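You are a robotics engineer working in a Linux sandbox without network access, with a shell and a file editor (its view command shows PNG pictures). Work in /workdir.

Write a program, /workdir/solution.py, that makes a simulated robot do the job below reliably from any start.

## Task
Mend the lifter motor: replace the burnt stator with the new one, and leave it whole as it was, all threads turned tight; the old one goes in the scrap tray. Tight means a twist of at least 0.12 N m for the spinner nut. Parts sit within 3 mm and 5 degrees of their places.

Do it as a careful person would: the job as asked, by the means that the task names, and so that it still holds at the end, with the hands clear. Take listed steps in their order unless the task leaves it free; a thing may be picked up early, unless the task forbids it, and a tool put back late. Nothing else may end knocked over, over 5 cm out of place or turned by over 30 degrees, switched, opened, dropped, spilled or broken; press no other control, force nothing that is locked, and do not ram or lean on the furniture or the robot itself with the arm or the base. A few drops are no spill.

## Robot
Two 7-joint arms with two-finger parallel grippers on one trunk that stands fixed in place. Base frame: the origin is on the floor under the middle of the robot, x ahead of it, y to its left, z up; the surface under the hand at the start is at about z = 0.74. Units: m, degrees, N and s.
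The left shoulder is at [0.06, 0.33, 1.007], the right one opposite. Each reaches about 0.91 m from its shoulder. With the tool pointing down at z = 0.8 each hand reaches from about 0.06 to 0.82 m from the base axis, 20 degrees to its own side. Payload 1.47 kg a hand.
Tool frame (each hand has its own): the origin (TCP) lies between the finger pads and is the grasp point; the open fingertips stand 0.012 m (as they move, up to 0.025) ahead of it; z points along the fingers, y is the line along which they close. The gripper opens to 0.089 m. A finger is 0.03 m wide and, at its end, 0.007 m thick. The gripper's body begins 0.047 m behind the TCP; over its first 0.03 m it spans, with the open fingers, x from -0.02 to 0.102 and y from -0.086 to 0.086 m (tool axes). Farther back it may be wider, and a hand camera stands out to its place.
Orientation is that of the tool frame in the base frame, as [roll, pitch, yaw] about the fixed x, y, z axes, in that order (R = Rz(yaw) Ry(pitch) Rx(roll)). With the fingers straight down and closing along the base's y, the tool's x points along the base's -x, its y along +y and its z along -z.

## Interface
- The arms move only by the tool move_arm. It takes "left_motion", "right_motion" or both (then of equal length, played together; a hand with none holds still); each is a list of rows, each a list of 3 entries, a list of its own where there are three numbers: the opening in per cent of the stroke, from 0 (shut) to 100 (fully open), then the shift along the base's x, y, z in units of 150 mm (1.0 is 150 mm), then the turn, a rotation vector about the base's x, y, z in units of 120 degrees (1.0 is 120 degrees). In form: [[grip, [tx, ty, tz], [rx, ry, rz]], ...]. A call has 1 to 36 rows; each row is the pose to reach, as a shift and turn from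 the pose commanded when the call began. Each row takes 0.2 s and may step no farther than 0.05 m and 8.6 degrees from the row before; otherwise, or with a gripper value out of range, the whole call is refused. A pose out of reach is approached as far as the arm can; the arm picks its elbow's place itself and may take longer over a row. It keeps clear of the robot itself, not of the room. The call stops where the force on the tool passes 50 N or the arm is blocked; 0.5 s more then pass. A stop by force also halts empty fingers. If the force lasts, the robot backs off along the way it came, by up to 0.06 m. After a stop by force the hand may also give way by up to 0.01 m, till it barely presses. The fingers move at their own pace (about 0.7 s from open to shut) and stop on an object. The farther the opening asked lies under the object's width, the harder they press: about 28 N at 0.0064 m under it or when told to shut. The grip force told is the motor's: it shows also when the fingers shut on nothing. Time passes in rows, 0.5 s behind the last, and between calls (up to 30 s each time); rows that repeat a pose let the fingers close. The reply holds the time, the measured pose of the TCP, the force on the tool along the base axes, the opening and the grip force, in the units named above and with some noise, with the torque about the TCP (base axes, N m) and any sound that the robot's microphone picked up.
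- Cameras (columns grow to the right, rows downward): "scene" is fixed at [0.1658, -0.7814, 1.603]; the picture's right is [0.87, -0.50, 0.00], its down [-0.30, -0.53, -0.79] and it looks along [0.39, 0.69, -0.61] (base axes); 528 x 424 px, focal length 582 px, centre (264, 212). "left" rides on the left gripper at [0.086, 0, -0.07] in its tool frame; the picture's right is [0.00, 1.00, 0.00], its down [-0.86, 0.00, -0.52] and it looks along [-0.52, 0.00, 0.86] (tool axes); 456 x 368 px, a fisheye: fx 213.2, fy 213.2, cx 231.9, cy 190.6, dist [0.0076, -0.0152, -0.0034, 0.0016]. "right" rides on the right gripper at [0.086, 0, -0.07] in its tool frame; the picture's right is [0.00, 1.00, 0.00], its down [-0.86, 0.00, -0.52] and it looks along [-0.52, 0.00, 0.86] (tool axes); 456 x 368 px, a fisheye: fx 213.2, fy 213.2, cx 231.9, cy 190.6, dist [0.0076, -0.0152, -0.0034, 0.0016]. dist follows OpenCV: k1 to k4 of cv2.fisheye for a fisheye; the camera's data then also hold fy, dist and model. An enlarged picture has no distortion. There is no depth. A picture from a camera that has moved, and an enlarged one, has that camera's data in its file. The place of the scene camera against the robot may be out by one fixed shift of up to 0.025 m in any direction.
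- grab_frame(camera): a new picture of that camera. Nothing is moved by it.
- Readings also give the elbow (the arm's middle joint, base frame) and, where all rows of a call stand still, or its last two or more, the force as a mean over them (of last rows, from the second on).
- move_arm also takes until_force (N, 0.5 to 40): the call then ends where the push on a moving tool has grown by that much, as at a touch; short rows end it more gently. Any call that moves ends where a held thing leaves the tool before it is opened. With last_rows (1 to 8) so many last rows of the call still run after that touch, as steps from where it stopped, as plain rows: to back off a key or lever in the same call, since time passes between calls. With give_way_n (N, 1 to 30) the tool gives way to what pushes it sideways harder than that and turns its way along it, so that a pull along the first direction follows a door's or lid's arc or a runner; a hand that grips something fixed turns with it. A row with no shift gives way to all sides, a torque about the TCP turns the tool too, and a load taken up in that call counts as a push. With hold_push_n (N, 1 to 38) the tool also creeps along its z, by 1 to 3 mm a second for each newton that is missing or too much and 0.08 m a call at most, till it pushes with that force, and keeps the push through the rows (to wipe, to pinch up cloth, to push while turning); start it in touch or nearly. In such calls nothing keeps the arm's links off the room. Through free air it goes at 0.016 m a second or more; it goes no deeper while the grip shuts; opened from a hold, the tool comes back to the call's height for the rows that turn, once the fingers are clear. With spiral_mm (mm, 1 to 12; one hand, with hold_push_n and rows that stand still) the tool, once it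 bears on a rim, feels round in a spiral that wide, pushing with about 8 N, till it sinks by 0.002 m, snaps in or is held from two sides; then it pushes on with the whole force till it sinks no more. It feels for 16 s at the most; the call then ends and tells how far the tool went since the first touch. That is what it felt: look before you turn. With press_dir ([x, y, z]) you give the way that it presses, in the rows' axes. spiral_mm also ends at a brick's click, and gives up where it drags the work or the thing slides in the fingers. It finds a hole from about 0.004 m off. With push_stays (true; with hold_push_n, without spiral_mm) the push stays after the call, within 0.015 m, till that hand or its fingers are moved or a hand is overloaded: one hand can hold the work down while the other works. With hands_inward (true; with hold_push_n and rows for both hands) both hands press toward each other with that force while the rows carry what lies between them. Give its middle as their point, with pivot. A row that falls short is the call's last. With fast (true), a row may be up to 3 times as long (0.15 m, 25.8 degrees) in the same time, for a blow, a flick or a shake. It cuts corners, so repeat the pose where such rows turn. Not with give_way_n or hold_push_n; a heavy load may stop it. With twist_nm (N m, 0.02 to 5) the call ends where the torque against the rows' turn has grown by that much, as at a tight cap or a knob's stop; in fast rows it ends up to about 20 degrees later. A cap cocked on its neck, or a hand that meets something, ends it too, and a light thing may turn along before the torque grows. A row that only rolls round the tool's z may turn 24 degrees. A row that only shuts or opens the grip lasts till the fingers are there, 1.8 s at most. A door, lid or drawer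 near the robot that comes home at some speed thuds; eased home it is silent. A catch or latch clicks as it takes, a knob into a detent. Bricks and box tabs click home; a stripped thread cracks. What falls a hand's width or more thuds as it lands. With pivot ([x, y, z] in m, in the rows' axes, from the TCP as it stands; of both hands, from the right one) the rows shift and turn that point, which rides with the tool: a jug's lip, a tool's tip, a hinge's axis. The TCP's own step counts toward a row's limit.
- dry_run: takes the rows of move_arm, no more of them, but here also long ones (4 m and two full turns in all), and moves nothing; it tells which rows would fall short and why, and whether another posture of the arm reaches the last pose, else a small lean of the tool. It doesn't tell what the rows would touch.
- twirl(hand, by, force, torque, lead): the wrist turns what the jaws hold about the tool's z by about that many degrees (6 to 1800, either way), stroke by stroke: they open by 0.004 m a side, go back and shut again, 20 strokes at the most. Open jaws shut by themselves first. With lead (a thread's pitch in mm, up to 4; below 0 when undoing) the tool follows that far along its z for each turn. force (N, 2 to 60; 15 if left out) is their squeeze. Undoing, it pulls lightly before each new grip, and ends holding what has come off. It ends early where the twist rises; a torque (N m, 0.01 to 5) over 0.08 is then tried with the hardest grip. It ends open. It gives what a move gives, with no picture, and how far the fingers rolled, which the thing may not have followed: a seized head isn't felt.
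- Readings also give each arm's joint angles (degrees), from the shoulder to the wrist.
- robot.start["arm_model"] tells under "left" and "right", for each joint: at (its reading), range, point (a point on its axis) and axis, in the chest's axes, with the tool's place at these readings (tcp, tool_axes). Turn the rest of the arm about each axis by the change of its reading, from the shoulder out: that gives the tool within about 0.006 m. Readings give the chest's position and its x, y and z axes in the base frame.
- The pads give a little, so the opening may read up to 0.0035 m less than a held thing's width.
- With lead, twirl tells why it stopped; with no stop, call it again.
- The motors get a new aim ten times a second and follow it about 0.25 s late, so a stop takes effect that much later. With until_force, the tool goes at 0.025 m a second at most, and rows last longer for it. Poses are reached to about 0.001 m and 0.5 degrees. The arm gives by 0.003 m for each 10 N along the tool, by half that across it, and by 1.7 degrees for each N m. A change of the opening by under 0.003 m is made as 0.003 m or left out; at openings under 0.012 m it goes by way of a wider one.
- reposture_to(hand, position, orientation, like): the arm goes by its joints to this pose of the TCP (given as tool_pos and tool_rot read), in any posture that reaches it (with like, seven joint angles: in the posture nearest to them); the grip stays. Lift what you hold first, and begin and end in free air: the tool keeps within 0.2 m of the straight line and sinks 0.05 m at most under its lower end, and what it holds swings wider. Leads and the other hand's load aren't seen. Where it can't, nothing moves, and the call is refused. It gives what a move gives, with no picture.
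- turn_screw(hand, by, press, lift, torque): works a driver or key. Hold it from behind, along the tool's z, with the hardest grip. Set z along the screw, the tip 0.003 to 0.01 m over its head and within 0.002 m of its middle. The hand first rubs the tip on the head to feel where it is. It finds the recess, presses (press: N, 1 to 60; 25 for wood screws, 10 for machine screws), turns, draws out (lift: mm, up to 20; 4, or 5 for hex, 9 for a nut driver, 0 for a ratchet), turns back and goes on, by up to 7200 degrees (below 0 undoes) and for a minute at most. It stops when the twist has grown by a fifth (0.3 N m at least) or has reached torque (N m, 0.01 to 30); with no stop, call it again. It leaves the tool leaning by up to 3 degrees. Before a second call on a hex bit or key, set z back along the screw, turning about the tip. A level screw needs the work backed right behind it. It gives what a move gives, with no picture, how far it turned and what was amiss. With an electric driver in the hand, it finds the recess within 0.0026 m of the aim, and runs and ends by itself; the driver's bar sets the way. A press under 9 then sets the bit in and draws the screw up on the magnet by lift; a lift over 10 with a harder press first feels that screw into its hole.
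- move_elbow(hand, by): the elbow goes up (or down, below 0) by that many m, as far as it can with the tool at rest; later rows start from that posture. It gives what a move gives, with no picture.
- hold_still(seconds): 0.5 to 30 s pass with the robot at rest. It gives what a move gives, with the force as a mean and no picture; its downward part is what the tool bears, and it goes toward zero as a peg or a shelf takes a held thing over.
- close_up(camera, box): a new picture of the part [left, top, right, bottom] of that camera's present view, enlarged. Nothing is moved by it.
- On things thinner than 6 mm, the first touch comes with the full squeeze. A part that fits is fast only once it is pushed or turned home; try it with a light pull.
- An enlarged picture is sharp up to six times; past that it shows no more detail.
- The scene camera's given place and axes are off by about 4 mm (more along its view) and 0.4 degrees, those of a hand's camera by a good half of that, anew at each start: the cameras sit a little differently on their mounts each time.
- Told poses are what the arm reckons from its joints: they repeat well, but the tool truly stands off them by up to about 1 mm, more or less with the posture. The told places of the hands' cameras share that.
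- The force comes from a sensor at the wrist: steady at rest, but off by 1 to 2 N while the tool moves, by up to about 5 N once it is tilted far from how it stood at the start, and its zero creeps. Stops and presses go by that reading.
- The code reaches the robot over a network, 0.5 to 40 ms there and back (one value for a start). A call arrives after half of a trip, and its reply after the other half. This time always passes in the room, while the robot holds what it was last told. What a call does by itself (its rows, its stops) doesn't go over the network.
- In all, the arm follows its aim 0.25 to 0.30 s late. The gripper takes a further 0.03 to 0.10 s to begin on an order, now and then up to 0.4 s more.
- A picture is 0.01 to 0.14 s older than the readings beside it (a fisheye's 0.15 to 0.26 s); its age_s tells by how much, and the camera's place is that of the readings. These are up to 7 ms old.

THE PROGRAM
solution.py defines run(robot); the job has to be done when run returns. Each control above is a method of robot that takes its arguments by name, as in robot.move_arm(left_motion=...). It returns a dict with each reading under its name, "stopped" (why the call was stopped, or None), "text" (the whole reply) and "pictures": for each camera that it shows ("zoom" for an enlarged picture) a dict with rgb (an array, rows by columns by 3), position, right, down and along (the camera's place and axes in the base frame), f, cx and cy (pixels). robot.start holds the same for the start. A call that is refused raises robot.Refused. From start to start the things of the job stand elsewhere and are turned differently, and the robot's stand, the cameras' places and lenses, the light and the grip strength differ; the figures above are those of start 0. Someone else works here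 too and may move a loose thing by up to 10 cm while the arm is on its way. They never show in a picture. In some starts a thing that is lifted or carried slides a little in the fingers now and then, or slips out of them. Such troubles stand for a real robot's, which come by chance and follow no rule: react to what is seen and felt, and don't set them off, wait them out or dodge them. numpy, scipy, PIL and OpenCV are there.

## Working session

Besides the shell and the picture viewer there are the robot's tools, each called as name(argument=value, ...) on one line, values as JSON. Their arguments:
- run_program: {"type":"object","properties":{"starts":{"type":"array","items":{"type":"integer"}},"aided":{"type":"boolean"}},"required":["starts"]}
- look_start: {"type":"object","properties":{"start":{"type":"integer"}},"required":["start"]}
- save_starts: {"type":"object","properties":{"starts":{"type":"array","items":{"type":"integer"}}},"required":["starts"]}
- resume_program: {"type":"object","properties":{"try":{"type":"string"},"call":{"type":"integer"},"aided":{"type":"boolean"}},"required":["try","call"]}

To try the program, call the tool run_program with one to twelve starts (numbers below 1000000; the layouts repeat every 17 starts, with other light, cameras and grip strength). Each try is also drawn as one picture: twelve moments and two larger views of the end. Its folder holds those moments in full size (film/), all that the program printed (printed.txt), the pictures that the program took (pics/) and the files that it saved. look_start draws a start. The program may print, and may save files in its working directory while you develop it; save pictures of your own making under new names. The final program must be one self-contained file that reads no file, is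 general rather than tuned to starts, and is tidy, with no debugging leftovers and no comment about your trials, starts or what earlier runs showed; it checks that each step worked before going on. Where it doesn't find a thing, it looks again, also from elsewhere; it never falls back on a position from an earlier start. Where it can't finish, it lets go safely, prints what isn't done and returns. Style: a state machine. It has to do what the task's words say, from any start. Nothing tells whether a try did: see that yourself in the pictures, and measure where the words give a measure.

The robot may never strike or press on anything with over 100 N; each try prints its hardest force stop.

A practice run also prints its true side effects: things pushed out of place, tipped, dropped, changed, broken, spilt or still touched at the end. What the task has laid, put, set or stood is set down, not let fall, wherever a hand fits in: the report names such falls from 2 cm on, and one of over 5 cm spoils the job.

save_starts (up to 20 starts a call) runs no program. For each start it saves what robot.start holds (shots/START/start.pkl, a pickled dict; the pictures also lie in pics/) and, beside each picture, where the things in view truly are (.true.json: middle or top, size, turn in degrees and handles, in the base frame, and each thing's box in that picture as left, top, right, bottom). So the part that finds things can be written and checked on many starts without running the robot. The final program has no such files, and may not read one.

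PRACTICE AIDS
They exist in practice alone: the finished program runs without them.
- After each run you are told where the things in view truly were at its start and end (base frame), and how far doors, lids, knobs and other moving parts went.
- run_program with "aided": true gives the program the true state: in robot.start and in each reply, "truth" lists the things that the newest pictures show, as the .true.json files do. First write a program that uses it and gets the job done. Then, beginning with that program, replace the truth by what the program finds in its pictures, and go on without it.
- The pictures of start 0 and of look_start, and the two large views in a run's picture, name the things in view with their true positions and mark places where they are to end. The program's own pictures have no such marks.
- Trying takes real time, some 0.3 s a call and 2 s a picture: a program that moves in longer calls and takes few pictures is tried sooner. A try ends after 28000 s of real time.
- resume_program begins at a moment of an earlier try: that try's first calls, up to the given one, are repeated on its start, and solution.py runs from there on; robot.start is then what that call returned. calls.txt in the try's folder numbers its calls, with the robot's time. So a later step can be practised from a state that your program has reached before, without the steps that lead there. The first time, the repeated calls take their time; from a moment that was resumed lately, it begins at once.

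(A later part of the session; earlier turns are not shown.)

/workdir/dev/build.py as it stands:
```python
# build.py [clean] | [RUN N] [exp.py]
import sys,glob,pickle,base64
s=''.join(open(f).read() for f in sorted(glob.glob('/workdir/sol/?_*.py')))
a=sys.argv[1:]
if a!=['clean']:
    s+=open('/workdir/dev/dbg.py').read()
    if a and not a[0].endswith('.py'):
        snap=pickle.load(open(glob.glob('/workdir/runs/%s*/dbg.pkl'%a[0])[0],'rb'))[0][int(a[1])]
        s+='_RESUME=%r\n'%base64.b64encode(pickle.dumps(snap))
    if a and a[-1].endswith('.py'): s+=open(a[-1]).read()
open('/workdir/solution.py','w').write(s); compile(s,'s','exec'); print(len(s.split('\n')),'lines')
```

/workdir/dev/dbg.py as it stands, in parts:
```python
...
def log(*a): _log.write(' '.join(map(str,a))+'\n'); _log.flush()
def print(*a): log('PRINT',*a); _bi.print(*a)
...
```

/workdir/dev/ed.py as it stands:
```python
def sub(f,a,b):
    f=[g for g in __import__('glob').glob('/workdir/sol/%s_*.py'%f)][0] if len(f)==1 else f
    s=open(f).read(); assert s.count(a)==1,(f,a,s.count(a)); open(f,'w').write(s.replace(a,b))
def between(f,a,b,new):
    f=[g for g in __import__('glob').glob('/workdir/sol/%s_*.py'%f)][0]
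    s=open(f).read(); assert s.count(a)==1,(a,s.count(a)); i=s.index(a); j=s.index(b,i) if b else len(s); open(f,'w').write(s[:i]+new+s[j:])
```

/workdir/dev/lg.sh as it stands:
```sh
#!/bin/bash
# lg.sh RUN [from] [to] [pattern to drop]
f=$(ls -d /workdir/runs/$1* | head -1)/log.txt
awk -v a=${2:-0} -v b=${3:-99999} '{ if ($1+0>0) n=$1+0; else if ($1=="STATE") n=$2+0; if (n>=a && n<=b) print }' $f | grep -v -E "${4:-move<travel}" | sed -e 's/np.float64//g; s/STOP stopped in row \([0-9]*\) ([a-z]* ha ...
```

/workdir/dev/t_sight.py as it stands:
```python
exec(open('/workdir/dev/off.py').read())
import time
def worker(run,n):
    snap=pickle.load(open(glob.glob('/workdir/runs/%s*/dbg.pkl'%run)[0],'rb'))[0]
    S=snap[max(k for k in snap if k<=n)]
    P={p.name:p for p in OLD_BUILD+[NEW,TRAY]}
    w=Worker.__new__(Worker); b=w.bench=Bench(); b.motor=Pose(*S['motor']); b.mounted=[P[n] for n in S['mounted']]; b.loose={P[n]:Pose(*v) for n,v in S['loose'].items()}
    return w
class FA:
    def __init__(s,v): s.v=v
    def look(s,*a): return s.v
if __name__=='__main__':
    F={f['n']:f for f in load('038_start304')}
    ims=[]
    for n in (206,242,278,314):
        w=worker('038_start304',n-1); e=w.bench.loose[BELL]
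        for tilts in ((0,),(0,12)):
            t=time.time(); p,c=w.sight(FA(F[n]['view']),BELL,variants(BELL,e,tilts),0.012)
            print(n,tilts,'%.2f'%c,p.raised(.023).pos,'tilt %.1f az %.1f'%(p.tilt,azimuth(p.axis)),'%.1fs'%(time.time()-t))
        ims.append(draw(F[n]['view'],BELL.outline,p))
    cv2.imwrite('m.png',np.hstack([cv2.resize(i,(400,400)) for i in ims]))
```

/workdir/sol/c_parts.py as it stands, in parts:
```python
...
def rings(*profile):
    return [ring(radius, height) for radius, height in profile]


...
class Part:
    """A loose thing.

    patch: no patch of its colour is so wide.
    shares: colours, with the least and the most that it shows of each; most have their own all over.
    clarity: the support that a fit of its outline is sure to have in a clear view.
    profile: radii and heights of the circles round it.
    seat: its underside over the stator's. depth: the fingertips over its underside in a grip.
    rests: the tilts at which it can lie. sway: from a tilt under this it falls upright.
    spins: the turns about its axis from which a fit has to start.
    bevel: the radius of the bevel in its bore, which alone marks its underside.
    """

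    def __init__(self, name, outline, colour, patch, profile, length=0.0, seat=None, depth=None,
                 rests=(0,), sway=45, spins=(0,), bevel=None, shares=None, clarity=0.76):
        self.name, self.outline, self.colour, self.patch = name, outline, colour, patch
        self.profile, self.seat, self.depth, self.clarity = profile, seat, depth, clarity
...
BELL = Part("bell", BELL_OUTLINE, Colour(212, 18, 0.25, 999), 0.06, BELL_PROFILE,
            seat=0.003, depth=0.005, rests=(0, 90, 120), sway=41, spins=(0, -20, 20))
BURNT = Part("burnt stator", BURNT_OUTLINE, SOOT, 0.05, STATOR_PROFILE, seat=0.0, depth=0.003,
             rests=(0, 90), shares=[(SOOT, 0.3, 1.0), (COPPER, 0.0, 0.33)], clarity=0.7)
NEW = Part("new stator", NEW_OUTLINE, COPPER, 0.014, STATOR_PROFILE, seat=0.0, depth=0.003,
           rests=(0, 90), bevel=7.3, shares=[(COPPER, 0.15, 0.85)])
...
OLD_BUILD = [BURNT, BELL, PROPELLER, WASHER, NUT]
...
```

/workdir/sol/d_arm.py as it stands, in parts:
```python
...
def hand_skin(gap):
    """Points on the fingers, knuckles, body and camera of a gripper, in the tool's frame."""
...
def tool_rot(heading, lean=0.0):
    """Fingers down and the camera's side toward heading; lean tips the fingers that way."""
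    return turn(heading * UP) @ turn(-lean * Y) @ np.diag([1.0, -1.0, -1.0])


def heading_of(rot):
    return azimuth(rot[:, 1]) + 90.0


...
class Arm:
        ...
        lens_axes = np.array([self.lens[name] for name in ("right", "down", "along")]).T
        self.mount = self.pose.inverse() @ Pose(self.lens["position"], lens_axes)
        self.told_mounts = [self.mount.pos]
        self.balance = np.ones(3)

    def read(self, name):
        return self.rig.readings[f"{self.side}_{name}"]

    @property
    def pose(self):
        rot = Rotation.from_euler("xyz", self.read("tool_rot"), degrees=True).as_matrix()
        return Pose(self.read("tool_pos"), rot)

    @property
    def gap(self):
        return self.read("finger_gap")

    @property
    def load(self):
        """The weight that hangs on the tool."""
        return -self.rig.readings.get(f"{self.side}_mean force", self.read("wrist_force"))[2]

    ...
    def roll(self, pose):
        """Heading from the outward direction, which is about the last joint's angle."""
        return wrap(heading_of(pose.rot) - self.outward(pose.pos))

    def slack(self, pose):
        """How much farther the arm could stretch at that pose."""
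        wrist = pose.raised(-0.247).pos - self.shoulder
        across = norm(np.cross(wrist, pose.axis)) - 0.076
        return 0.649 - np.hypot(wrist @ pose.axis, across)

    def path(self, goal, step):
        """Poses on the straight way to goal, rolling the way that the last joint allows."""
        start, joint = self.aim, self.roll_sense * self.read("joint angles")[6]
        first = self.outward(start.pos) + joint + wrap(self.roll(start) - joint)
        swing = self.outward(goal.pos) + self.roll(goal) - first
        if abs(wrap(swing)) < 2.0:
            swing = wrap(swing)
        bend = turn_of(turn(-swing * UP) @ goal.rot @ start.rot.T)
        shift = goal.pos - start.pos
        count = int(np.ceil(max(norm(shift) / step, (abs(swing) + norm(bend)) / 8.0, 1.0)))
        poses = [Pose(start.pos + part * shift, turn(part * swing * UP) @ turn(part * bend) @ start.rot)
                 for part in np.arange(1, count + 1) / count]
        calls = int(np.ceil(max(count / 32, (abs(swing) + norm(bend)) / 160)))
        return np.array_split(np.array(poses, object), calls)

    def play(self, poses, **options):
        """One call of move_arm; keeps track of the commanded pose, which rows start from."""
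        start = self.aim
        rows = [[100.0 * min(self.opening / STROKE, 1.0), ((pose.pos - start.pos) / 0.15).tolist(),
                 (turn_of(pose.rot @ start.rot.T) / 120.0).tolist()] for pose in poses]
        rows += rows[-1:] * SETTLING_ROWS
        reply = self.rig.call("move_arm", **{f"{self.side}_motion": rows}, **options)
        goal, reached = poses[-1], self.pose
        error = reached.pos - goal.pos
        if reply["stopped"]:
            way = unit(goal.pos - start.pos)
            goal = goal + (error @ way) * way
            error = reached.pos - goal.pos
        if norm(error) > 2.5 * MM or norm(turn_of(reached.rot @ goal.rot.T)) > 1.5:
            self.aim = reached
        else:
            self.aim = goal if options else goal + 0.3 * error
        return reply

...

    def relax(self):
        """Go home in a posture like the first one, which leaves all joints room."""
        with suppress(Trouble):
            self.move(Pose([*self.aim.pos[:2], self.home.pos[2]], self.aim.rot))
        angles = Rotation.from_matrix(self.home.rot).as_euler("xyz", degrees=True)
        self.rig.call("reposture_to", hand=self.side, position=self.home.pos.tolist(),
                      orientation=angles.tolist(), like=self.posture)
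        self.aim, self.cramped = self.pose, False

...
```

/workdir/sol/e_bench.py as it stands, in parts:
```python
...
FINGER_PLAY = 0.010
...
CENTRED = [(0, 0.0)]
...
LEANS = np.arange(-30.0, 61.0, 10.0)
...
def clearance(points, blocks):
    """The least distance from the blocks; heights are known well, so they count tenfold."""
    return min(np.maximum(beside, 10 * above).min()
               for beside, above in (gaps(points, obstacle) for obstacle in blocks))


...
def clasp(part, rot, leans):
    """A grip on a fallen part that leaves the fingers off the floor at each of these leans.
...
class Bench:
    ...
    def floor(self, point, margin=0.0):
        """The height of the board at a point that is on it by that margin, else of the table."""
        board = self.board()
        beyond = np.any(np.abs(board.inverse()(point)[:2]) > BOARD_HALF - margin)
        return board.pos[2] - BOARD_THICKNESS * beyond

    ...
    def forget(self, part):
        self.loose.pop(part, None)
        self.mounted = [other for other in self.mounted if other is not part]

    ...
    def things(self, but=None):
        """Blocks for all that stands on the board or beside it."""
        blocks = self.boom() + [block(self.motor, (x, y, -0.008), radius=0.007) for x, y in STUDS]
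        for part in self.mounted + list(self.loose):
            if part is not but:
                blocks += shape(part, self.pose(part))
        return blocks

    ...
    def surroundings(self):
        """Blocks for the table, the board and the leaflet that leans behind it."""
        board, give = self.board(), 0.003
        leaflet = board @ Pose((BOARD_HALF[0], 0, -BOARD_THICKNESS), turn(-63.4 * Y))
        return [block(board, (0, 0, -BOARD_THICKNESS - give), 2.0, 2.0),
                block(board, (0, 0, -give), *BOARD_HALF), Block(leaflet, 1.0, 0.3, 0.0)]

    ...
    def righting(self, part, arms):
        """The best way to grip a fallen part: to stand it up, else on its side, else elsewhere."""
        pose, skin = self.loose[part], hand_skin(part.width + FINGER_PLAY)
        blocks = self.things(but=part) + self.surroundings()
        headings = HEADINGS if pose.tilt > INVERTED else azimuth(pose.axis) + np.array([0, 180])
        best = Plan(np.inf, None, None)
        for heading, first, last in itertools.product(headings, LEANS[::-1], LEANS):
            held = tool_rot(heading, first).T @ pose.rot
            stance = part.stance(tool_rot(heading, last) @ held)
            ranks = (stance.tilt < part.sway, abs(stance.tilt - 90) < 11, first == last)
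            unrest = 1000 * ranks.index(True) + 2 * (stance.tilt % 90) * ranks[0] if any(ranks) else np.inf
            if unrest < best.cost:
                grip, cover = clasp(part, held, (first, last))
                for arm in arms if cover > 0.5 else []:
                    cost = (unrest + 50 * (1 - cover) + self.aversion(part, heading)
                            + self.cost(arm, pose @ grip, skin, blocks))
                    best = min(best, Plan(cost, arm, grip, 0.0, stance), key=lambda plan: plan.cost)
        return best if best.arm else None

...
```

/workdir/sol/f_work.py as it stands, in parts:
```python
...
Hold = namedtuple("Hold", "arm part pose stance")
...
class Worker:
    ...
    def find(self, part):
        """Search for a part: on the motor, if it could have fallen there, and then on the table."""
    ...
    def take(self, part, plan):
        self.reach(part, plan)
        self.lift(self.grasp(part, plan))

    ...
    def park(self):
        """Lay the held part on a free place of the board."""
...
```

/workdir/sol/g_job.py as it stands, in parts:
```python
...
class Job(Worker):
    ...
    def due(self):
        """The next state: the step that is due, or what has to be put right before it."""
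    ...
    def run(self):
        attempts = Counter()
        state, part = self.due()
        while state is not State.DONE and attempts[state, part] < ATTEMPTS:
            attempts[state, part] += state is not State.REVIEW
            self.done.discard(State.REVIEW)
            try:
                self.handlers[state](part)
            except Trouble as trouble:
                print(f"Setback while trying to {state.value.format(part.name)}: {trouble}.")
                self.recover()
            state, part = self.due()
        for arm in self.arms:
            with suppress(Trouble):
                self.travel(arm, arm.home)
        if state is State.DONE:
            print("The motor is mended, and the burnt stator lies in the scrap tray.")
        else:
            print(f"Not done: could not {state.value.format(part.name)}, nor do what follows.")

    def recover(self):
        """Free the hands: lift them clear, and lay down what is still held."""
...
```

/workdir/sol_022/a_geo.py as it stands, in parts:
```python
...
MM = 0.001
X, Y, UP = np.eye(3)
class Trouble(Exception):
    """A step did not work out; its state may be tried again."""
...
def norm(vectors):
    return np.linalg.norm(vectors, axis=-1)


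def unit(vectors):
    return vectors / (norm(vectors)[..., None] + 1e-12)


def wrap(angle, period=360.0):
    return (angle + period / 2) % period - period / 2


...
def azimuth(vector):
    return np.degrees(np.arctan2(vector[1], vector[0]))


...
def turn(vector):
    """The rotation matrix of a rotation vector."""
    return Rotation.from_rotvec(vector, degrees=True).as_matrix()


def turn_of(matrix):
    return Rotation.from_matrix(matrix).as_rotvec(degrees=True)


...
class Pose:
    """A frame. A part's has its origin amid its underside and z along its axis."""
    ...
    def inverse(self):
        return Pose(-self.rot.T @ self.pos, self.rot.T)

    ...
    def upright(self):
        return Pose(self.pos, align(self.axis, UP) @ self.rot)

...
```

```bash
cd /workdir && W=200 dev/lg.sh 040_start304 203 400 'move<travel<(hover|travel)|FIT <gen' | head -120
```

```text
STATE 205 RIGHT bell t 513.6
 RIGHTING bell (1052, 'right', 'head', 18, 'lean', 60, 'to tilt', 97)
 207 move<travel<reach R 16 [0.5863, 0.1174, 0.839] [180.0, -60.5, 17.8] J7 134.5 E1.21 F [0.6, 0.99, -0.64] g 0.0521 
 209 move<reach<take R 4 [0.5846, 0.1172, 0.839] [-179.9, -57.9, 19.2] J7 131.2 E1.21 F [-0.02, 0.59, -0.69] g 0.0521 
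 210 feel<lower<reach R 10 [0.5842, 0.1169, 0.8124] [-179.9, -57.9, 19.2] J7 134.5 E1.20 F [0.16, 0.76, -0.36] g 0.0521 {'uf': 6} 
 212 move<reach<take R 4 [0.5841, 0.117, 0.8124] [-179.9, -57.9, 19.2] J7 134.5 E1.20 F [0.16, 0.8, -0.32] g 0.0521 
 213 feel<reach<take R 15 [0.5844, 0.117, 0.7831] [-179.9, -57.9, 19.2] J7 137.5 E1.19 F [0.02, 0.59, -0.67] g 0.0521 {'uf': 4} 
 214 grip<grasp<take R 4 [0.5844, 0.1169, 0.7831] [-180.0, -57.9, 19.3] J7 137.5 E1.19 F [0.18, 0.68, -0.37] g 0.0413 
 215 move<lift<take R 5 [0.5848, 0.117, 0.8385] [180.0, -57.9, 19.2] J7 131.5 E1.21 F [-0.03, 0.25, -0.8] g 0.0413 
 216 move<travel<set_down R 7 [0.6079, -0.0147, 0.838] [179.9, -50.4, 32.9] J7 144.0 E1.23 F [-0.18, 0.26, -0.76] g 0.0413 
 217 feel<lower<set_down R 11 [0.6078, -0.0135, 0.8074] [179.9, -50.5, 32.9] J7 138.1 E1.21 F [0.28, 0.53, -0.97] g 0.0413 {'uf': 6} 
 218 feel<set_down<park R 25 [0.6084, -0.014, 0.7853] [179.9, -50.5, 32.9] J7 135.9 E1.20 F [0.6, 0.5, -0.5] g 0.0413 {'uf': 3} STOP stopped in row 17 (right hand): the force on the tool change 
 219 grip<release<set_down R 4 [0.6084, -0.014, 0.7853] [179.9, -50.5, 32.9] J7 135.9 E1.20 F [0.5, 0.54, -0.52] g 0.0525 
 220 move<set_down<park R 5 [0.6084, -0.0138, 0.8407] [179.9, -50.5, 32.9] J7 132.5 E1.23 F [0.09, 0.32, -0.6] g 0.0525 
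 state 220 REVIEW bell t 545.6
STATE 223 RIGHT bell t 551.5
 RIGHTING bell (34, 'left', 'head', 33, 'lean', -20, 'to tilt', 10)
 225 move<travel<reach L 16 [0.6283, -0.0012, 0.8383] [179.7, 20.4, 32.5] J7 47.8 E1.11 F [-0.02, -0.72, 0.22] g 0.0521 
PRINT Setback while trying to stand the bell up: the bell is no longer where it was.
 state 226 REVIEW bell t 556.9
 229 move<travel<approach_motor L 8 [0.6398, 0.0799, 0.8754] [179.7, 0.5, -23.6] J7 -11.1 E1.20 F [0.4, -0.68, 0.01] g 0.0888 
 230 SEAT bell False not 0.13 rise 0.7 yaw 0.1 true [0.735, 0.801]
 FOUND bell [ 0.6177 -0.0088 0.7787] tilt 122 0.76/0.76/0.75/0.87* was None err [-0.8 0.6 -1.5] tt 122
STATE 239 RIGHT bell t 577.6
 RIGHTING bell (1006, 'left', 'head', 212, 'lean', 0, 'to tilt', 92)
 241 move<travel<reach L 14 [0.5554, 0.1688, 0.9155] [-179.9, -6.4, -77.5] J7 -76.4 E1.28 F [0.19, -0.78, 0.21] g 0.0521 
 242 move<travel<reach L 13 [0.6232, -0.0051, 0.839] [179.8, 0.4, -147.4] J7 -128.4 E1.17 F [0.37, -0.61, 0.28] g 0.0521 
 244 move<reach<take L 4 [0.6251, -0.0063, 0.8395] [179.8, 2.6, -147.4] J7 -127.3 E1.17 F [0.44, -0.35, 0.34] g 0.0521 
 245 feel<lower<reach L 8 [0.6247, -0.0065, 0.8202] [179.8, 2.6, -147.4] J7 -127.4 E1.17 F [0.38, -0.4, 0.22] g 0.0521 {'uf': 6} 
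 247 move<reach<take L 4 [0.6246, -0.0068, 0.8212] [179.8, 2.6, -146.9] J7 -126.9 E1.17 F [0.3, -0.4, 0.28] g 0.0521 
 248 feel<reach<take L 15 [0.6246, -0.0058, 0.7917] [179.8, 2.6, -146.9] J7 -127.2 E1.16 F [0.35, -0.27, 0.29] g 0.0521 {'uf': 4} 
 249 grip<grasp<take L 4 [0.6245, -0.0057, 0.7918] [179.8, 2.6, -146.9] J7 -127.2 E1.16 F [0.33, -0.21, 0.44] g 0.0413 
 250 move<lift<take L 5 [0.6246, -0.0065, 0.841] [179.8, 2.6, -146.9] J7 -126.8 E1.17 F [0.07, -0.34, 0.01] g 0.0413 
 251 move<travel<set_down L 20 [0.6251, 0.0084, 0.8397] [179.8, 15.4, -34.4] J7 -9.6 E1.05 F [0.4, -0.7, -0.2] g 0.0413 
252 REFUSED move_arm was refused: row 1 steps farther than a row can; nothing moved
PRINT Setback while trying to stand the bell up: move_arm was refused: row 1 steps farther than a row can; nothing moved.
 253 move<travel<set_down L 21 [0.6245, 0.0095, 0.8392] [-180.0, 15.6, -30.6] J7 -5.9 E1.05 F [0.1, -0.5, -0.3] g 0.0413 
 254 move<travel<set_down L 21 [0.6228, 0.01, 0.8379] [179.8, 16.0, -27.3] J7 -1.3 E1.06 F [0.3, -0.5, 0.0] g 0.0413 
 255 move<relax<recover L 8 [0.6215, 0.0106, 0.8608] [179.9, 15.6, -27.4] J7 -0.8 E1.05 F [0.1, -0.3, -0.3] g 0.0413 
 256 move<relax<recover L 7 [0.6193, 0.0119, 0.8713] [179.9, 15.7, -27.4] J7 -0.6 E1.06 F [0.0, 0.0, -0.3] g 0.0413 
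 257 relax<recover<_run_code L 0 [0.4796, 0.3588, 0.9997] [-179.9, -14.8, -0.2] J7 20.7 E1.27 F [0.8, -0.2, 0.0] g 0.0413 {'position': [0.4799, 0.3594820000000001, 1.0], 'orientation': [180.0, -14.999
 258 move<travel<set_down L 21 [0.6289, 0.0235, 0.838] [-179.9, 29.6, 92.9] J7 75.8 E1.20 F [0.21, -0.54, 0.0] g 0.0413 
 259 feel<lower<set_down L 10 [0.6296, 0.023, 0.8109] [-179.9, 29.6, 92.9] J7 73.7 E1.19 F [0.03, -0.46, -0.22] g 0.0413 {'uf': 6} 
 260 feel<set_down<park L 25 [0.63, 0.0231, 0.789] [-179.9, 29.7, 92.9] J7 72.0 E1.18 F [0.1, -0.4, 0.6] g 0.0413 {'uf': 3} TOUCH17
 261 grip<release<set_down L 4 [0.63, 0.0231, 0.789] [-179.9, 29.7, 92.9] J7 72.0 E1.18 F [-0.07, -0.47, 0.51] g 0.0525 
 262 move<set_down<park L 5 [0.6297, 0.0231, 0.8394] [-179.9, 29.7, 92.9] J7 76.3 E1.20 F [-0.22, -0.51, 0.5] g 0.0525 
 state 262 REVIEW bell t 628.7
STATE 265 RIGHT bell t 635.5
 RIGHTING bell (32, 'right', 'head', -87, 'lean', -20, 'to tilt', 10)
 267 move<travel<reach R 19 [0.531, -0.2363, 0.9437] [-179.9, -3.5, -29.6] J7 175.2 E1.12 F [0.3, 0.7, -0.9] g 0.0521 
 268 move<travel<reach R 14 [0.531, -0.236, 0.9439] [-179.7, -3.5, -29.5] J7 175.1 E1.12 F [0.1, 0.8, -1.0] g 0.0521 
PRINT Setback while trying to stand the bell up: the right arm fell short of its goal.
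 269 move<relax<recover R 5 [0.5298, -0.2363, 0.9524] [-179.7, -3.5, -29.5] J7 175.3 E1.12 F [0.3, 0.5, -0.4] g 0.0521 
 270 move<relax<recover R 5 [0.5283, -0.2381, 0.963] [-179.3, -4.1, -29.5] J7 175.6 E1.13 F [0.3, 0.8, -1.1] g 0.0521 
 271 relax<recover<_run_code R 0 [0.4796, -0.3596, 0.9998] [-179.9, -15.0, -0.1] J7 11.5 E1.29 F [0.3, 0.8, -1.1] g 0.0521 {'position': [0.4799, -0.359918, 1.0], 'orientation': [180.0, -14.99999999999
 state 271 REVIEW bell t 646.4
STATE 274 RIGHT bell t 650.2
 RIGHTING bell (46, 'right', 'head', 93, 'lean', 50, 'to tilt', 10)
 276 move<travel<reach R 19 [0.6321, -0.0018, 0.8387] [179.8, -49.8, 93.0] J7 -83.0 E1.12 F [-0.19, 0.66, -1.15] g 0.0521 
PRINT Setback while trying to stand the bell up: the bell is no longer where it was.
 state 277 REVIEW bell t 657.2
 281 move<travel<approach_motor L 8 [0.6401, 0.0795, 0.8749] [-179.9, -0.3, -23.1] J7 -16.9 E1.19 F [0.49, -0.74, 0.03] g 0.0888 
 282 SEAT bell False not 0.11 rise -0.3 yaw 0.1 true [0.735, 0.802]
 FOUND bell [0.6304 0.0111 0.7798] tilt 122 0.18/0.18/0.19/0.55* was None err [ 0.1 -0.4 -0.5] tt 123
STATE 310 RIGHT bell t 713.2
 RIGHTING bell (1043, 'left', 'head', -88, 'lean', 0, 'to tilt', 92)
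 311 move<travel<reach L 18 [0.6313, 0.0044, 0.8406] [180.0, -0.3, -88.0] J7 -34.7 E1.13 F [0.55, -0.38, 0.22] g 0.0521 
 313 move<reach<take L 4 [0.6297, 0.0048, 0.8405] [179.9, -2.5, -87.4] J7 -34.1 E1.13 F [0.38, -0.57, 0.2] g 0.0521 
 314 feel<lower<reach L 8 [0.6305, 0.0057, 0.8218] [179.9, -2.5, -87.3] J7 -33.7 E1.12 F [0.53, -0.45, 0.16] g 0.0521 {'uf': 6} 
 316 move<reach<take L 4 [0.6304, 0.0058, 0.8196] [179.9, -2.5, -87.8] J7 -34.1 E1.12 F [0.29, -0.57, 0.28] g 0.0521 
 317 feel<reach<take L 15 [0.6305, 0.0053, 0.7897] [179.9, -2.5, -87.9] J7 -33.4 E1.11 F [0.37, -0.38, 0.35] g 0.0521 {'uf': 4} 
 318 grip<grasp<take L 4 [0.6305, 0.0053, 0.7898] [179.9, -2.5, -87.8] J7 -33.4 E1.11 F [0.4, -0.38, 0.41] g 0.0413 
 319 move<lift<take L 5 [0.6303, 0.0052, 0.8391] [179.9, -2.5, -87.8] J7 -34.3 E1.13 F [0.28, -0.54, -0.07] g 0.0413 
 320 move<travel<set_down L 14 [0.6202, 0.0007, 0.8374] [180.0, -30.2, -28.1] J7 51.8 E1.20 F [0.66, -0.34, -0.33] g 0.0413 
 321 feel<lower<set_down L 10 [0.6201, 0.0008, 0.8104] [180.0, -30.2, -28.1] J7 56.1 E1.18 F [0.54, -0.46, -0.13] g 0.0413 {'uf': 6} 
 322 feel<set_down<park L 25 [0.6195, 0.0004, 0.7871] [180.0, -30.2, -28.2] J7 59.4 E1.16 F [0.7, -0.5, 0.7] g 0.0413 {'uf': 3} TOUCH19
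 323 grip<release<set_down L 4 [0.6195, 0.0006, 0.7868] [179.9, -30.2, -27.9] J7 59.7 E1.16 F [0.68, -0.48, 0.34] g 0.0525 
 324 move<set_down<park L 5 [0.6196, 0.0005, 0.838] [179.9, -30.2, -27.9] J7 53.9 E1.18 F [0.44, -0.24, 0.3] g 0.0525 
 state 324 REVIEW bell t 743.8
STATE 326 RIGHT bell t 746.2
 RIGHTING bell (37, 'right', 'head', -28, 'lean', -20, 'to tilt', 10)
 328 move<travel<reach R 14 [0.6364, -0.0088, 0.837] [179.9, 19.7, -28.2] J7 45.6 E1.09 F [0.23, 0.8, -0.76] g 0.0521 
PRINT Setback while trying to stand the bell up: the bell lies otherwise than it seemed.
 330 move<recover<_run_code R 4 [0.6365, -0.0087, 0.8416] [179.9, 19.7, -28.2] J7 45.8 E1.09 F [0.03, -0.04, -0.85] g 0.0521 
 state 330 REVIEW bell t 754.3
STATE 333 RIGHT bell t 760.0
 RIGHTING bell (1006, 'right', 'head', 151, 'lean', 0, 'to tilt', 90)
 335 move<travel<reach R 14 [0.5629, -0.1763, 0.9161] [-179.9, -7.3, 79.1] J7 -78.6 E1.28 F [0.23, 0.44, -1.04] g 0.0521 
 336 move<travel<reach R 13 [0.6389, -0.0095, 0.8407] [179.9, -0.3, 150.8] J7 -131.7 E1.17 F [0.28, 0.6, -0.97] g 0.0521 
 338 move<reach<take R 4 [0.6346, -0.0088, 0.8408] [179.9, -0.3, 152.5] J7 -133.2 E1.17 F [0.41, 0.04, -1.1] g 0.0521 
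 339 feel<lower<reach R 9 [0.6345, -0.0088, 0.8203] [179.9, -0.3, 152.5] J7 -133.4 E1.17 F [0.34, -0.07, -0.95] g 0.0521 {'uf': 6} 
 341 move<reach<take R 4 [0.6345, -0.0087, 0.8204] [179.9, -0.3, 151.7] J7 -132.7 E1.17 F [0.26, -0.15, -1.0] g 0.0521 
 342 feel<reach<take R 16 [0.6354, -0.009, 0.7907] [179.9, -0.3, 151.8] J7 -133.0 E1.15 F [0.24, 0.33, -0.73] g 0.0521 {'uf': 4} 
 343 grip<grasp<take R 4 [0.6355, -0.0089, 0.791] [179.9, -0.3, 151.8] J7 -132.9 E1.15 F [0.12, 0.16, -0.54] g 0.0413 
 344 move<lift<take R 5 [0.635, -0.0085, 0.8399] [179.9, -0.3, 151.8] J7 -132.7 E1.17 F [0.18, 0.16, -1.27] g 0.0413 
 345 move<travel<set_down R 7 [0.6199, -0.0092, 0.8375] [-179.8, 29.9, 150.9] J7 -110.7 E1.19 F [0.57, 0.22, -1.05] g 0.0413 
 346 feel<lower<set_down R 10 [0.6207, -0.0091, 0.8108] [-179.8, 29.9, 150.9] J7 -109.7 E1.18 F [0.71, 0.7, -1.13] g 0.0413 {'uf': 6} 
 347 feel<set_down<park R 25 [0.6204, -0.0088, 0.7887] [-179.8, 29.9, 150.9] J7 -108.7 E1.17 F [1.0, 0.4, -0.3] g 0.0413 {'uf': 3} STOP stopped in row 18 (right hand): the force on the tool change 
 348 grip<release<set_down R 4 [0.6204, -0.0088, 0.7887] [-179.8, 29.9, 150.9] J7 -108.8 E1.17 F [0.8, 0.39, -0.66] g 0.0525 
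 349 move<set_down<park R 5 [0.6199, -0.0092, 0.8388] [-179.8, 29.9, 150.9] J7 -109.5 E1.19 F [0.47, 0.34, -0.62] g 0.0525 
 state 349 REVIEW bell t 794.4
 354 move<travel<_run_code L 9 [0.4793, 0.3594, 0.9996] [180.0, -15.4, 0.1] J7 33.6 E1.22 F [0.43, 0.21, 0.18] g 0.0888 
PRINT Not done: could not stand the bell up, nor do what follows.
END 354 806.7
```

```bash
cd /workdir && grep -H -E "FOUND bell|RIGHTING bell" runs/0[23]*/log.txt | grep -v "tilt [0-9] \|038_start304" | sed 's/runs.//; s/.log.txt//' | cut -c1-170 | head -50
cat > dev/t_right.py <<'EOF'
exec(open('/workdir/dev/t_sight.py').read().split("if __name__")[0])
class A(Arm):
    def __init__(s,side): s.side=side; s.shoulder=np.array([0.06,0.33 if side=='left' else -0.33,1.007])
arms=[A('left'),A('right')]
def options(b,part):
    pose, skin = b.loose[part], hand_skin(part.width + FINGER_PLAY)
    blocks = b.things(but=part) + b.surroundings()
    for heading, first, last in itertools.product(azimuth(pose.axis) + np.array([0, 180]), LEANS[::-1], LEANS):
        held = tool_rot(heading, first).T @ pose.rot
        stance = part.stance(tool_rot(heading, last) @ held)
        if stance.tilt<part.sway+8:
            grip, cover = clasp(part, held, (first, last)); t=pose@grip
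            print(round(wrap(heading)),first,last,'tilt %.0f cover %.2f room %.1f'%(stance.tilt,cover,clearance(t(skin),blocks)*1000),[(round(a.roll(t)),round(a.slack(t),3)) for a in arms])
if __name__=='__main__':
  for n in (239,310,333):
    w=worker('040_start304',n); print(n,w.bench.loose[BELL].pos,w.bench.loose[BELL].tilt); options(w.bench,BELL)
EOF
python dev/t_right.py
```

```text
239 [ 0.6177 -0.0088  0.7787] 122.00581944160437
32 -20.0 60.0 tilt 42 cover 1.00 room 26.3 [(63, np.float64(0.022)), (2, np.float64(-0.021))]
32 -30.0 50.0 tilt 42 cover 1.00 room 23.5 [(63, np.float64(-0.003)), (2, np.float64(-0.068))]
32 -30.0 60.0 tilt 32 cover 1.00 room 22.7 [(62, np.float64(-0.004)), (2, np.float64(-0.068))]
-148 60.0 -30.0 tilt 32 cover 1.00 room -10.4 [(-118, np.float64(-0.078)), (-178, np.float64(-0.191))]
-148 60.0 -20.0 tilt 42 cover 1.00 room -10.4 [(-118, np.float64(-0.078)), (-178, np.float64(-0.191))]
-148 50.0 -30.0 tilt 42 cover 1.00 room 0.3 [(-118, np.float64(-0.054)), (-178, np.float64(-0.154))]
310 [0.6304 0.0111 0.7798] 122.21650786336654
-88 -20.0 60.0 tilt 42 cover 1.00 room 36.5 [(-58, np.float64(0.014)), (-118, np.float64(0.101))]
-88 -30.0 50.0 tilt 42 cover 1.00 room 0.6 [(-58, np.float64(-0.014)), (-118, np.float64(0.114))]
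-88 -30.0 60.0 tilt 32 cover 1.00 room 0.5 [(-58, np.float64(-0.014)), (-118, np.float64(0.114))]
92 60.0 -30.0 tilt 32 cover 1.00 room 1.3 [(123, np.float64(-0.095)), (63, np.float64(0.127))]
92 60.0 -20.0 tilt 42 cover 1.00 room 1.3 [(123, np.float64(-0.095)), (63, np.float64(0.127))]
92 50.0 -30.0 tilt 42 cover 1.00 room 32.1 [(123, np.float64(-0.069)), (62, np.float64(0.127))]
333 [ 0.6325 -0.0058  0.7798] 120.00000000005306
-29 -20.0 60.0 tilt 40 cover 1.00 room 24.2 [(1, np.float64(-0.041)), (-58, np.float64(0.01))]
-29 -30.0 50.0 tilt 40 cover 1.00 room 23.5 [(1, np.float64(-0.088)), (-58, np.float64(-0.019))]
-29 -30.0 60.0 tilt 30 cover 1.00 room 21.7 [(1, np.float64(-0.089)), (-58, np.float64(-0.019))]
151 60.0 -30.0 tilt 30 cover 1.00 room 0.0 [(-179, np.float64(-0.212)), (123, np.float64(-0.1))]
151 60.0 -20.0 tilt 40 cover 1.00 room 0.0 [(-179, np.float64(-0.212)), (123, np.float64(-0.1))]
151 50.0 -30.0 tilt 40 cover 1.00 room 0.0 [(-179, np.float64(-0.174)), (123, np.float64(-0.074))]
```

```bash
cd /workdir && cat > dev/x_tip.py <<'EOF'
def _EXPERIMENT(j):
    b=j.bench
    for tilt in (42,46,50,54):
        plan=b.plan(BELL,j.arms,CENTRED)
        h=heading_of((b.loose[BELL]@plan.grip).rot)
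        held=plan.grip.inverse().rot
        plan=plan._replace(stance=BELL.stance(tool_rot(h,tilt)@held))
        grip,cover=clasp(BELL,held,(0,tilt))
        plan=plan._replace(grip=grip)
        j.take(BELL,plan); j.park()
        j.find(BELL)
        print(tilt,cover,_T.get('motor bell'))
        if b.loose[BELL].tilt>45: break
EOF
python dev/build.py 038_start304 160 dev/x_tip.py
```

```text
1821 lines
```

resume_program(try="038_start304", call=160, aided=true)

```text
start 304: the program ran to its end; ended at 613 s after 87 calls; force stops 0; side effects: none; picture: runs/041_start304/film.png
truly, at the start (base frame, m): new stator middle [0.596, -0.008, 0.761], turned -161.0 degrees; lifter propeller middle [0.64, 0.08, 0.808], turned -90.0 degrees; propeller washer middle [0.64, 0.08, 0.816], turned -90.0 degrees; motor bell middle [0.64, 0.08, 0.804], turned -90.0 degrees; spinner nut middle [0.64, 0.08, 0.832], turned -90.0 degrees; scrap tray top [0.598, -0.117, 0.758], turned 8.0 degrees; scrap tray middle [0.598, -0.117, 0.766], turned 8.0 degrees; motor repair board middle [0.64, 0.08, 0.755], turned -90.0 degrees; motor boom middle [0.64, 0.145, 0.774], turned -90.0 degrees; orange crew t-shirt middle [0.398, -0.5, 0.77], its own corners (two of the hem, then the upper outer ends) [[0.321, -0.479, 0.742], [0.387, -0.529, 0.745], [0.386, -0.586, 0.741], [0.343, -0.411, 0.741]], the middle of its top edge [0.497, -0.525, 0.749], 18% lying open
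truly, at the end (base frame, m): new stator middle [0.64, 0.079, 0.785], turned -150.0 degrees; lifter propeller middle [0.691, 0.129, 0.759], turned -87.0 degrees; propeller washer middle [0.55, 0.029, 0.757], turned -97.0 degrees; motor bell middle [0.636, -0.045, 0.768], turned 3.0 degrees; spinner nut middle [0.551, 0.199, 0.766], turned 27.0 degrees; burnt stator middle [0.599, -0.118, 0.765], turned -142.0 degrees; scrap tray top [0.598, -0.117, 0.758], turned 8.0 degrees; orange crew t-shirt middle [0.398, -0.5, 0.77], its own corners (two of the hem, then the upper outer ends) [[0.321, -0.479, 0.742], [0.387, -0.529, 0.745], [0.386, -0.586, 0.741], [0.343, -0.411, 0.741]], the middle of its top edge [0.497, -0.525, 0.749], 18% lying open; motor boom middle [0.64, 0.145, 0.774], turned -90.0 degrees; scrap tray middle [0.598, -0.117, 0.766], turned 8.0 degrees; motor repair board middle [0.64, 0.08, 0.755], turned -90.0 degrees; video plug middle [0.454, 0.708, 0.746], turned 90.0 degrees
42 0.75 {'name': 'motor bell', 'centre': [0.645, -0.021, 0.777], 'size': [0.042, 0.042, 0.046], 'yaw': -89.0, 'tilt': 0, 'foot_top_z': [0.754, 0.8]}
46 0.75 {'name': 'motor bell', 'centre': [0.631, 0.01, 0.777], 'size': [0.042, 0.042, 0.046], 'yaw': 1.0, 'tilt': 0, 'foot_top_z': [0.754, 0.8]}
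50 0.75 {'name': 'motor bell', 'centre': [0.636, -0.045, 0.768], 'size': [0.042, 0.042, 0.046], 'yaw': 3.0, 'tilt': 123, 'foot_top_z': [0.731, 0.806]}
```

```bash
cd /workdir && W=150 dev/lg.sh 040_start304 205 280 'FIT <gen' | grep " R " | cut -c1-130 | sed -n '10,40p'; python - <<'EOF'
import pickle,glob
s=pickle.load(open(glob.glob('/workdir/shots/*/start.pkl')[0],'rb'))
import numpy as np
for side in('left','right'):
    m=s['arm_model'][side]
    print(side,{k:np.round(v,3).tolist() for k,v in m.items()})
EOF
```

```text
 218 feel<set_down<park R 25 [0.6084, -0.014, 0.7853] [179.9, -50.5, 32.9] J7 135.9 E1.20 F [0.6, 0.5, -0.5] g 0.0413 {'uf': 3} ST
 219 grip<release<set_down R 4 [0.6084, -0.014, 0.7853] [179.9, -50.5, 32.9] J7 135.9 E1.20 F [0.5, 0.54, -0.52] g 0.0525 
 220 move<set_down<park R 5 [0.6084, -0.0138, 0.8407] [179.9, -50.5, 32.9] J7 132.5 E1.23 F [0.09, 0.32, -0.6] g 0.0525 
 221 move<travel<travel R 14 [0.4791, -0.3598, 0.9992] [-179.9, -15.4, -0.1] J7 146.1 E1.28 F [-0.21, 0.33, -0.44] g 0.0525 
 224 move<travel<travel R 4 [0.4801, -0.3592, 1.0005] [-179.9, -15.4, -0.1] J7 146.2 E1.28 F [-0.02, 0.4, -0.63] g 0.0525 
 234 move<travel<hover R 13 [0.5793, -0.0364, 0.8539] [-179.9, -25.5, 29.7] J7 138.5 E1.18 F [0.33, 0.71, -0.64] g 0.0888 
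 236 move<travel<hover R 8 [0.5188, -0.1407, 0.9832] [-179.8, -25.5, 22.5] J7 146.9 E1.27 F [-0.47, 0.05, -0.35] g 0.0888 
 238 move<travel<hover R 8 [0.5765, -0.0291, 0.8531] [180.0, -25.5, 30.3] J7 138.7 E1.18 F [0.41, 0.67, -0.84] g 0.0888 
 240 move<travel<travel R 13 [0.4796, -0.36, 1.0001] [-180.0, -15.5, 0.1] J7 146.9 E1.28 F [0.02, -0.04, -0.66] g 0.0888 
 267 move<travel<reach R 19 [0.531, -0.2363, 0.9437] [-179.9, -3.5, -29.6] J7 175.2 E1.12 F [0.3, 0.7, -0.9] g 0.0521 
 268 move<travel<reach R 14 [0.531, -0.236, 0.9439] [-179.7, -3.5, -29.5] J7 175.1 E1.12 F [0.1, 0.8, -1.0] g 0.0521 
 269 move<relax<recover R 5 [0.5298, -0.2363, 0.9524] [-179.7, -3.5, -29.5] J7 175.3 E1.12 F [0.3, 0.5, -0.4] g 0.0521 
 270 move<relax<recover R 5 [0.5283, -0.2381, 0.963] [-179.3, -4.1, -29.5] J7 175.6 E1.13 F [0.3, 0.8, -1.1] g 0.0521 
 271 relax<recover<_run_code R 0 [0.4796, -0.3596, 0.9998] [-179.9, -15.0, -0.1] J7 11.5 E1.29 F [0.3, 0.8, -1.1] g 0.0521 {'posit
 272 move<travel<travel R 4 [0.48, -0.3597, 0.9998] [-179.9, -14.9, -0.2] J7 11.5 E1.29 F [0.29, 0.72, -1.02] g 0.0521 
 276 move<travel<reach R 19 [0.6321, -0.0018, 0.8387] [179.8, -49.8, 93.0] J7 -83.0 E1.12 F [-0.19, 0.66, -1.15] g 0.0521 
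 278 move<travel<travel R 19 [0.4797, -0.3601, 1.0001] [179.8, -15.0, 0.1] J7 10.3 E1.29 F [-0.44, 0.34, -0.64] g 0.0521 Traceback (most recent call last):
  File "<stdin>", line 6, in <module>
    return _wrapfunc(a, 'round', decimals=decimals, out=out)
    return _wrapit(obj, method, *args, **kwds)
    result = getattr(arr, method)(*args, **kwds)
numpy._core._exceptions._UFuncOutputCastingError: Cannot cast ufunc 'multiply' output from dtype('float64') to dtype('bool') with casting rule 'same_kind'
```

```bash
cd /workdir && python - <<'EOF'
import glob,re,collections
for f in sorted(glob.glob('runs/0[234]*/log.txt')):
    bad=[]
    for l in open(f):
        m=re.search(r'^\s+(\d+) move<travel\S* ([LR]) \d+ \[0\.4[78]\d*, -?0\.3[56]\d*, (0\.99|1\.0)\d*\].*J7 (\S+) E(\S+)',l)
        if m and abs(float(m[4]))>40: bad.append((int(m[1]),m[2],m[4],m[5]))
    if bad: print(f,len(bad),bad[:3])
EOF
grep -c "fell short" runs/0[234]*/log.txt | grep -v ":0"; grep -h "REFUSED" runs/0[234]*/log.txt | cut -c1-150 | sort | uniq -c
```

```text
runs/029_start117/log.txt 1 [(486, 'L', '-43.7', '1.21')]
runs/040_start304/log.txt 3 [(221, 'R', '146.1', '1.28'), (224, 'R', '146.2', '1.28'), (240, 'R', '146.9', '1.28')]
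runs/025_start105/log.txt:1
runs/025_start111/log.txt:1
runs/040_start304/log.txt:1
      1 252 REFUSED move_arm was refused: row 1 steps farther than a row can; nothing moved
```

```bash
cd /workdir && cat > /tmp/e.py <<'EOF'
exec(open('dev/ed.py').read())
sub('c', "rests=(0, 90, 120), sway=41", "rests=(0, 95, 122), sway=44")
sub('c', "    rests: the tilts at which it can lie. sway: from a tilt under this it falls upright.",
 "    rests: the tilts at which it is found lying; at the last it lies on its side with no prop.\n    sway: from a tilt under this it falls upright.")
sub('e', "abs(stance.tilt - 90) < 11, first == last)", "abs(stance.tilt - part.rests[-1]) < 11, first == last)")
sub('e', "2 * (stance.tilt % 90) * ranks[0]", "2 * stance.tilt * ranks[0]")
between('d', "    def path(self, goal, step):", "        first = self.outward", '''    def is_at(self, pose, shift, swing):
        reached = self.pose
        return norm(reached.pos - pose.pos) < shift and norm(turn_of(reached.rot @ pose.rot.T)) < swing

    def path(self, goal, step):
        """Poses on the straight way to goal, rolling the way that the last joint allows."""
        start, joint = self.aim, self.last_joint
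''')
sub('d', '''    @property
    def load(self):''', '''    @property
    def last_joint(self):
        return self.roll_sense * self.read("joint angles")[6]

    @property
    def load(self):''')
between('d', "        goal, reached = poses[-1], self.pose", "    def relax(self):", '''        goal = poses[-1]
        if reply["stopped"]:
            way = unit(goal.pos - start.pos)
            goal = goal + ((self.pose.pos - goal.pos) @ way) * way
        if not self.is_at(goal, 2.5 * MM, 1.5):
            self.aim = self.pose
        else:
            self.aim = goal if options else goal + 0.3 * (self.pose.pos - goal.pos)
        self.cramped |= abs(wrap(self.roll(self.aim) - self.last_joint)) > 90  # the wrist has turned over
        return reply

    def move(self, goal, step=0.04):
        """Move through free air."""
        if norm(goal.pos - self.aim.pos) < 0.3 * MM and norm(turn_of(goal.rot @ self.aim.rot.T)) < 0.3:
            return
        shortfalls = 0
        while shortfalls < 2:
            poses, *later = self.path(goal, step)
            stopped = self.play(poses)["stopped"]
            if stopped:
                raise Trouble(f"the {self.side} arm {stopped}")
            if not self.is_at(poses[-1], 4 * MM, 3.0):
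                shortfalls += 1
            elif not later:
                return
        self.cramped = True
        raise Trouble(f"the {self.side} arm fell short of its goal")

''')
sub('g', '''                self.recover()
            state, part = self.due()''', '''                self.recover()
            self.relax()
            state, part = self.due()''')
sub('g', '''            for arm in self.arms:
                with suppress(Trouble):
                    if arm.cramped:
                        arm.relax()
            with suppress(Trouble):
                if self.hold:
                    lay_down()
''', '''            self.relax()
            with suppress(Trouble):
                if self.hold:
                    lay_down()

    def relax(self):
        for arm in self.arms:
            with suppress(Trouble):
                if arm.cramped:
                    arm.relax()
''')
EOF
python /tmp/e.py; sed -n '/def is_at/,/def relax/p' sol/d_arm.py | head -30
cat > dev/t_right2.py <<'EOF'
exec(open('/workdir/dev/t_right.py').read().split("if __name__")[0])
import collections
rng=np.random.default_rng(int(sys.argv[2]) if len(sys.argv)>2 else 0)
P={p.name.split()[-1] if p is not BURNT else 'burnt':p for p in OLD_BUILD+[NEW]}
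part=P[sys.argv[1]]
res=collections.Counter(); t0=time.time()
runs=sorted(glob.glob('runs/038_*'))
for k in range(36):
    run=runs[k%12].split('/')[-1]
    snap=pickle.load(open('runs/%s/dbg.pkl'%run,'rb'))[0]
    ns=[n for n,S in snap.items() if part.name in S['loose'] and len(S['loose'])>=3]
    w=worker(run,ns[rng.integers(len(ns))]); b=w.bench; w.arms=arms
    b.forget(part)
    while True:
        p=b.motor.pos+np.array([rng.uniform(-.12,.11),rng.uniform(-.2,.2),0]); p[2]=b.floor(p)
        pose=Pose(p,turn(rng.uniform(0,360)*UP))@part.stance(turn(part.rests[-1]*Y))
        pts=pose(np.concatenate(rings(*part.profile))[::10])
        if clearance(pts,b.things())>0.001: break
    b.loose[part]=pose; hist=[]
    def sd(target): b.loose[part]=target
    w.set_down=sd
    for step in range(6):
        plan=b.righting(part,arms)
        if plan is None: hist.append('none'); break
        plan.arm.aim=b.loose[part]@plan.grip; b.forget(part)
        w.hold=Hold(plan.arm,part,plan.grip.inverse(),plan.stance)
        try: w.park()
        except Trouble: hist.append('noroom'); break
        hist.append(round(plan.stance.tilt))
        if b.loose[part].tilt<10: break
    ok=not isinstance(hist[-1],str) and hist[-1]<45
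    res[len(hist) if ok else 'fail']+=1
    if not ok or len(hist)>2: print(run,np.round(pose.pos-b.motor.pos,3),round(azimuth(pose.axis)),hist)
print(part.name,res,time.time()-t0)
EOF
(python dev/t_right2.py bell; python dev/t_right2.py washer) > /tmp/o1 2>&1 & (python dev/t_right2.py nut; python dev/t_right2.py stator) > /tmp/o2 2>&1; wait; cat /tmp/o1 /tmp/o2
```

```text
    def is_at(self, pose, shift, swing):
        reached = self.pose
        return norm(reached.pos - pose.pos) < shift and norm(turn_of(reached.rot @ pose.rot.T)) < swing

    def path(self, goal, step):
        """Poses on the straight way to goal, rolling the way that the last joint allows."""
        start, joint = self.aim, self.last_joint
        first = self.outward(start.pos) + joint + wrap(self.roll(start) - joint)
        swing = self.outward(goal.pos) + self.roll(goal) - first
        if abs(wrap(swing)) < 2.0:
            swing = wrap(swing)
        bend = turn_of(turn(-swing * UP) @ goal.rot @ start.rot.T)
        shift = goal.pos - start.pos
        count = int(np.ceil(max(norm(shift) / step, (abs(swing) + norm(bend)) / 8.0, 1.0)))
        poses = [Pose(start.pos + part * shift, turn(part * swing * UP) @ turn(part * bend) @ start.rot)
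                 for part in np.arange(1, count + 1) / count]
        calls = int(np.ceil(max(count / 32, (abs(swing) + norm(bend)) / 160)))
        return np.array_split(np.array(poses, object), calls)

    def play(self, poses, **options):
        """One call of move_arm; keeps track of the commanded pose, which rows start from."""
        start = self.aim
        rows = [[100.0 * min(self.opening / STROKE, 1.0), ((pose.pos - start.pos) / 0.15).tolist(),
                 (turn_of(pose.rot @ start.rot.T) / 120.0).tolist()] for pose in poses]
        rows += rows[-1:] * SETTLING_ROWS
        reply = self.rig.call("move_arm", **{f"{self.side}_motion": rows}, **options)
        goal = poses[-1]
        if reply["stopped"]:
            way = unit(goal.pos - start.pos)
            goal = goal + ((self.pose.pos - goal.pos) @ way) * way
Traceback (most recent call last):
  File "/workdir/dev/t_right2.py", line 1, in <module>
    exec(open('/workdir/dev/t_right.py').read().split("if __name__")[0])
    ~~~~^^^^^^^^^^^^^^^^^^^^^^^^^^^^^^^^^^^^^^^^^^^^^^^^^^^^^^^^^^^^^^^^
  File "<string>", line 1
    exec(open('/workdir/dev/t_sight.py').read().split("
                                                      ^
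SyntaxError: unterminated string literal (detected at line 1)
Traceback (most recent call last):
  File "/workdir/dev/t_right2.py", line 1, in <module>
    exec(open('/workdir/dev/t_right.py').read().split("if __name__")[0])
    ~~~~^^^^^^^^^^^^^^^^^^^^^^^^^^^^^^^^^^^^^^^^^^^^^^^^^^^^^^^^^^^^^^^^
  File "<string>", line 1
    exec(open('/workdir/dev/t_sight.py').read().split("
                                                      ^
SyntaxError: unterminated string literal (detected at line 1)
Traceback (most recent call last):
  File "/workdir/dev/t_right2.py", line 1, in <module>
    exec(open('/workdir/dev/t_right.py').read().split("if __name__")[0])
    ~~~~^^^^^^^^^^^^^^^^^^^^^^^^^^^^^^^^^^^^^^^^^^^^^^^^^^^^^^^^^^^^^^^^
  File "<string>", line 1
    exec(open('/workdir/dev/t_sight.py').read().split("
                                                      ^
SyntaxError: unterminated string literal (detected at line 1)
Traceback (most recent call last):
  File "/workdir/dev/t_right2.py", line 1, in <module>
    exec(open('/workdir/dev/t_right.py').read().split("if __name__")[0])
    ~~~~^^^^^^^^^^^^^^^^^^^^^^^^^^^^^^^^^^^^^^^^^^^^^^^^^^^^^^^^^^^^^^^^
  File "<string>", line 1
    exec(open('/workdir/dev/t_sight.py').read().split("
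                                                      ^
SyntaxError: unterminated string literal (detected at line 1)
```

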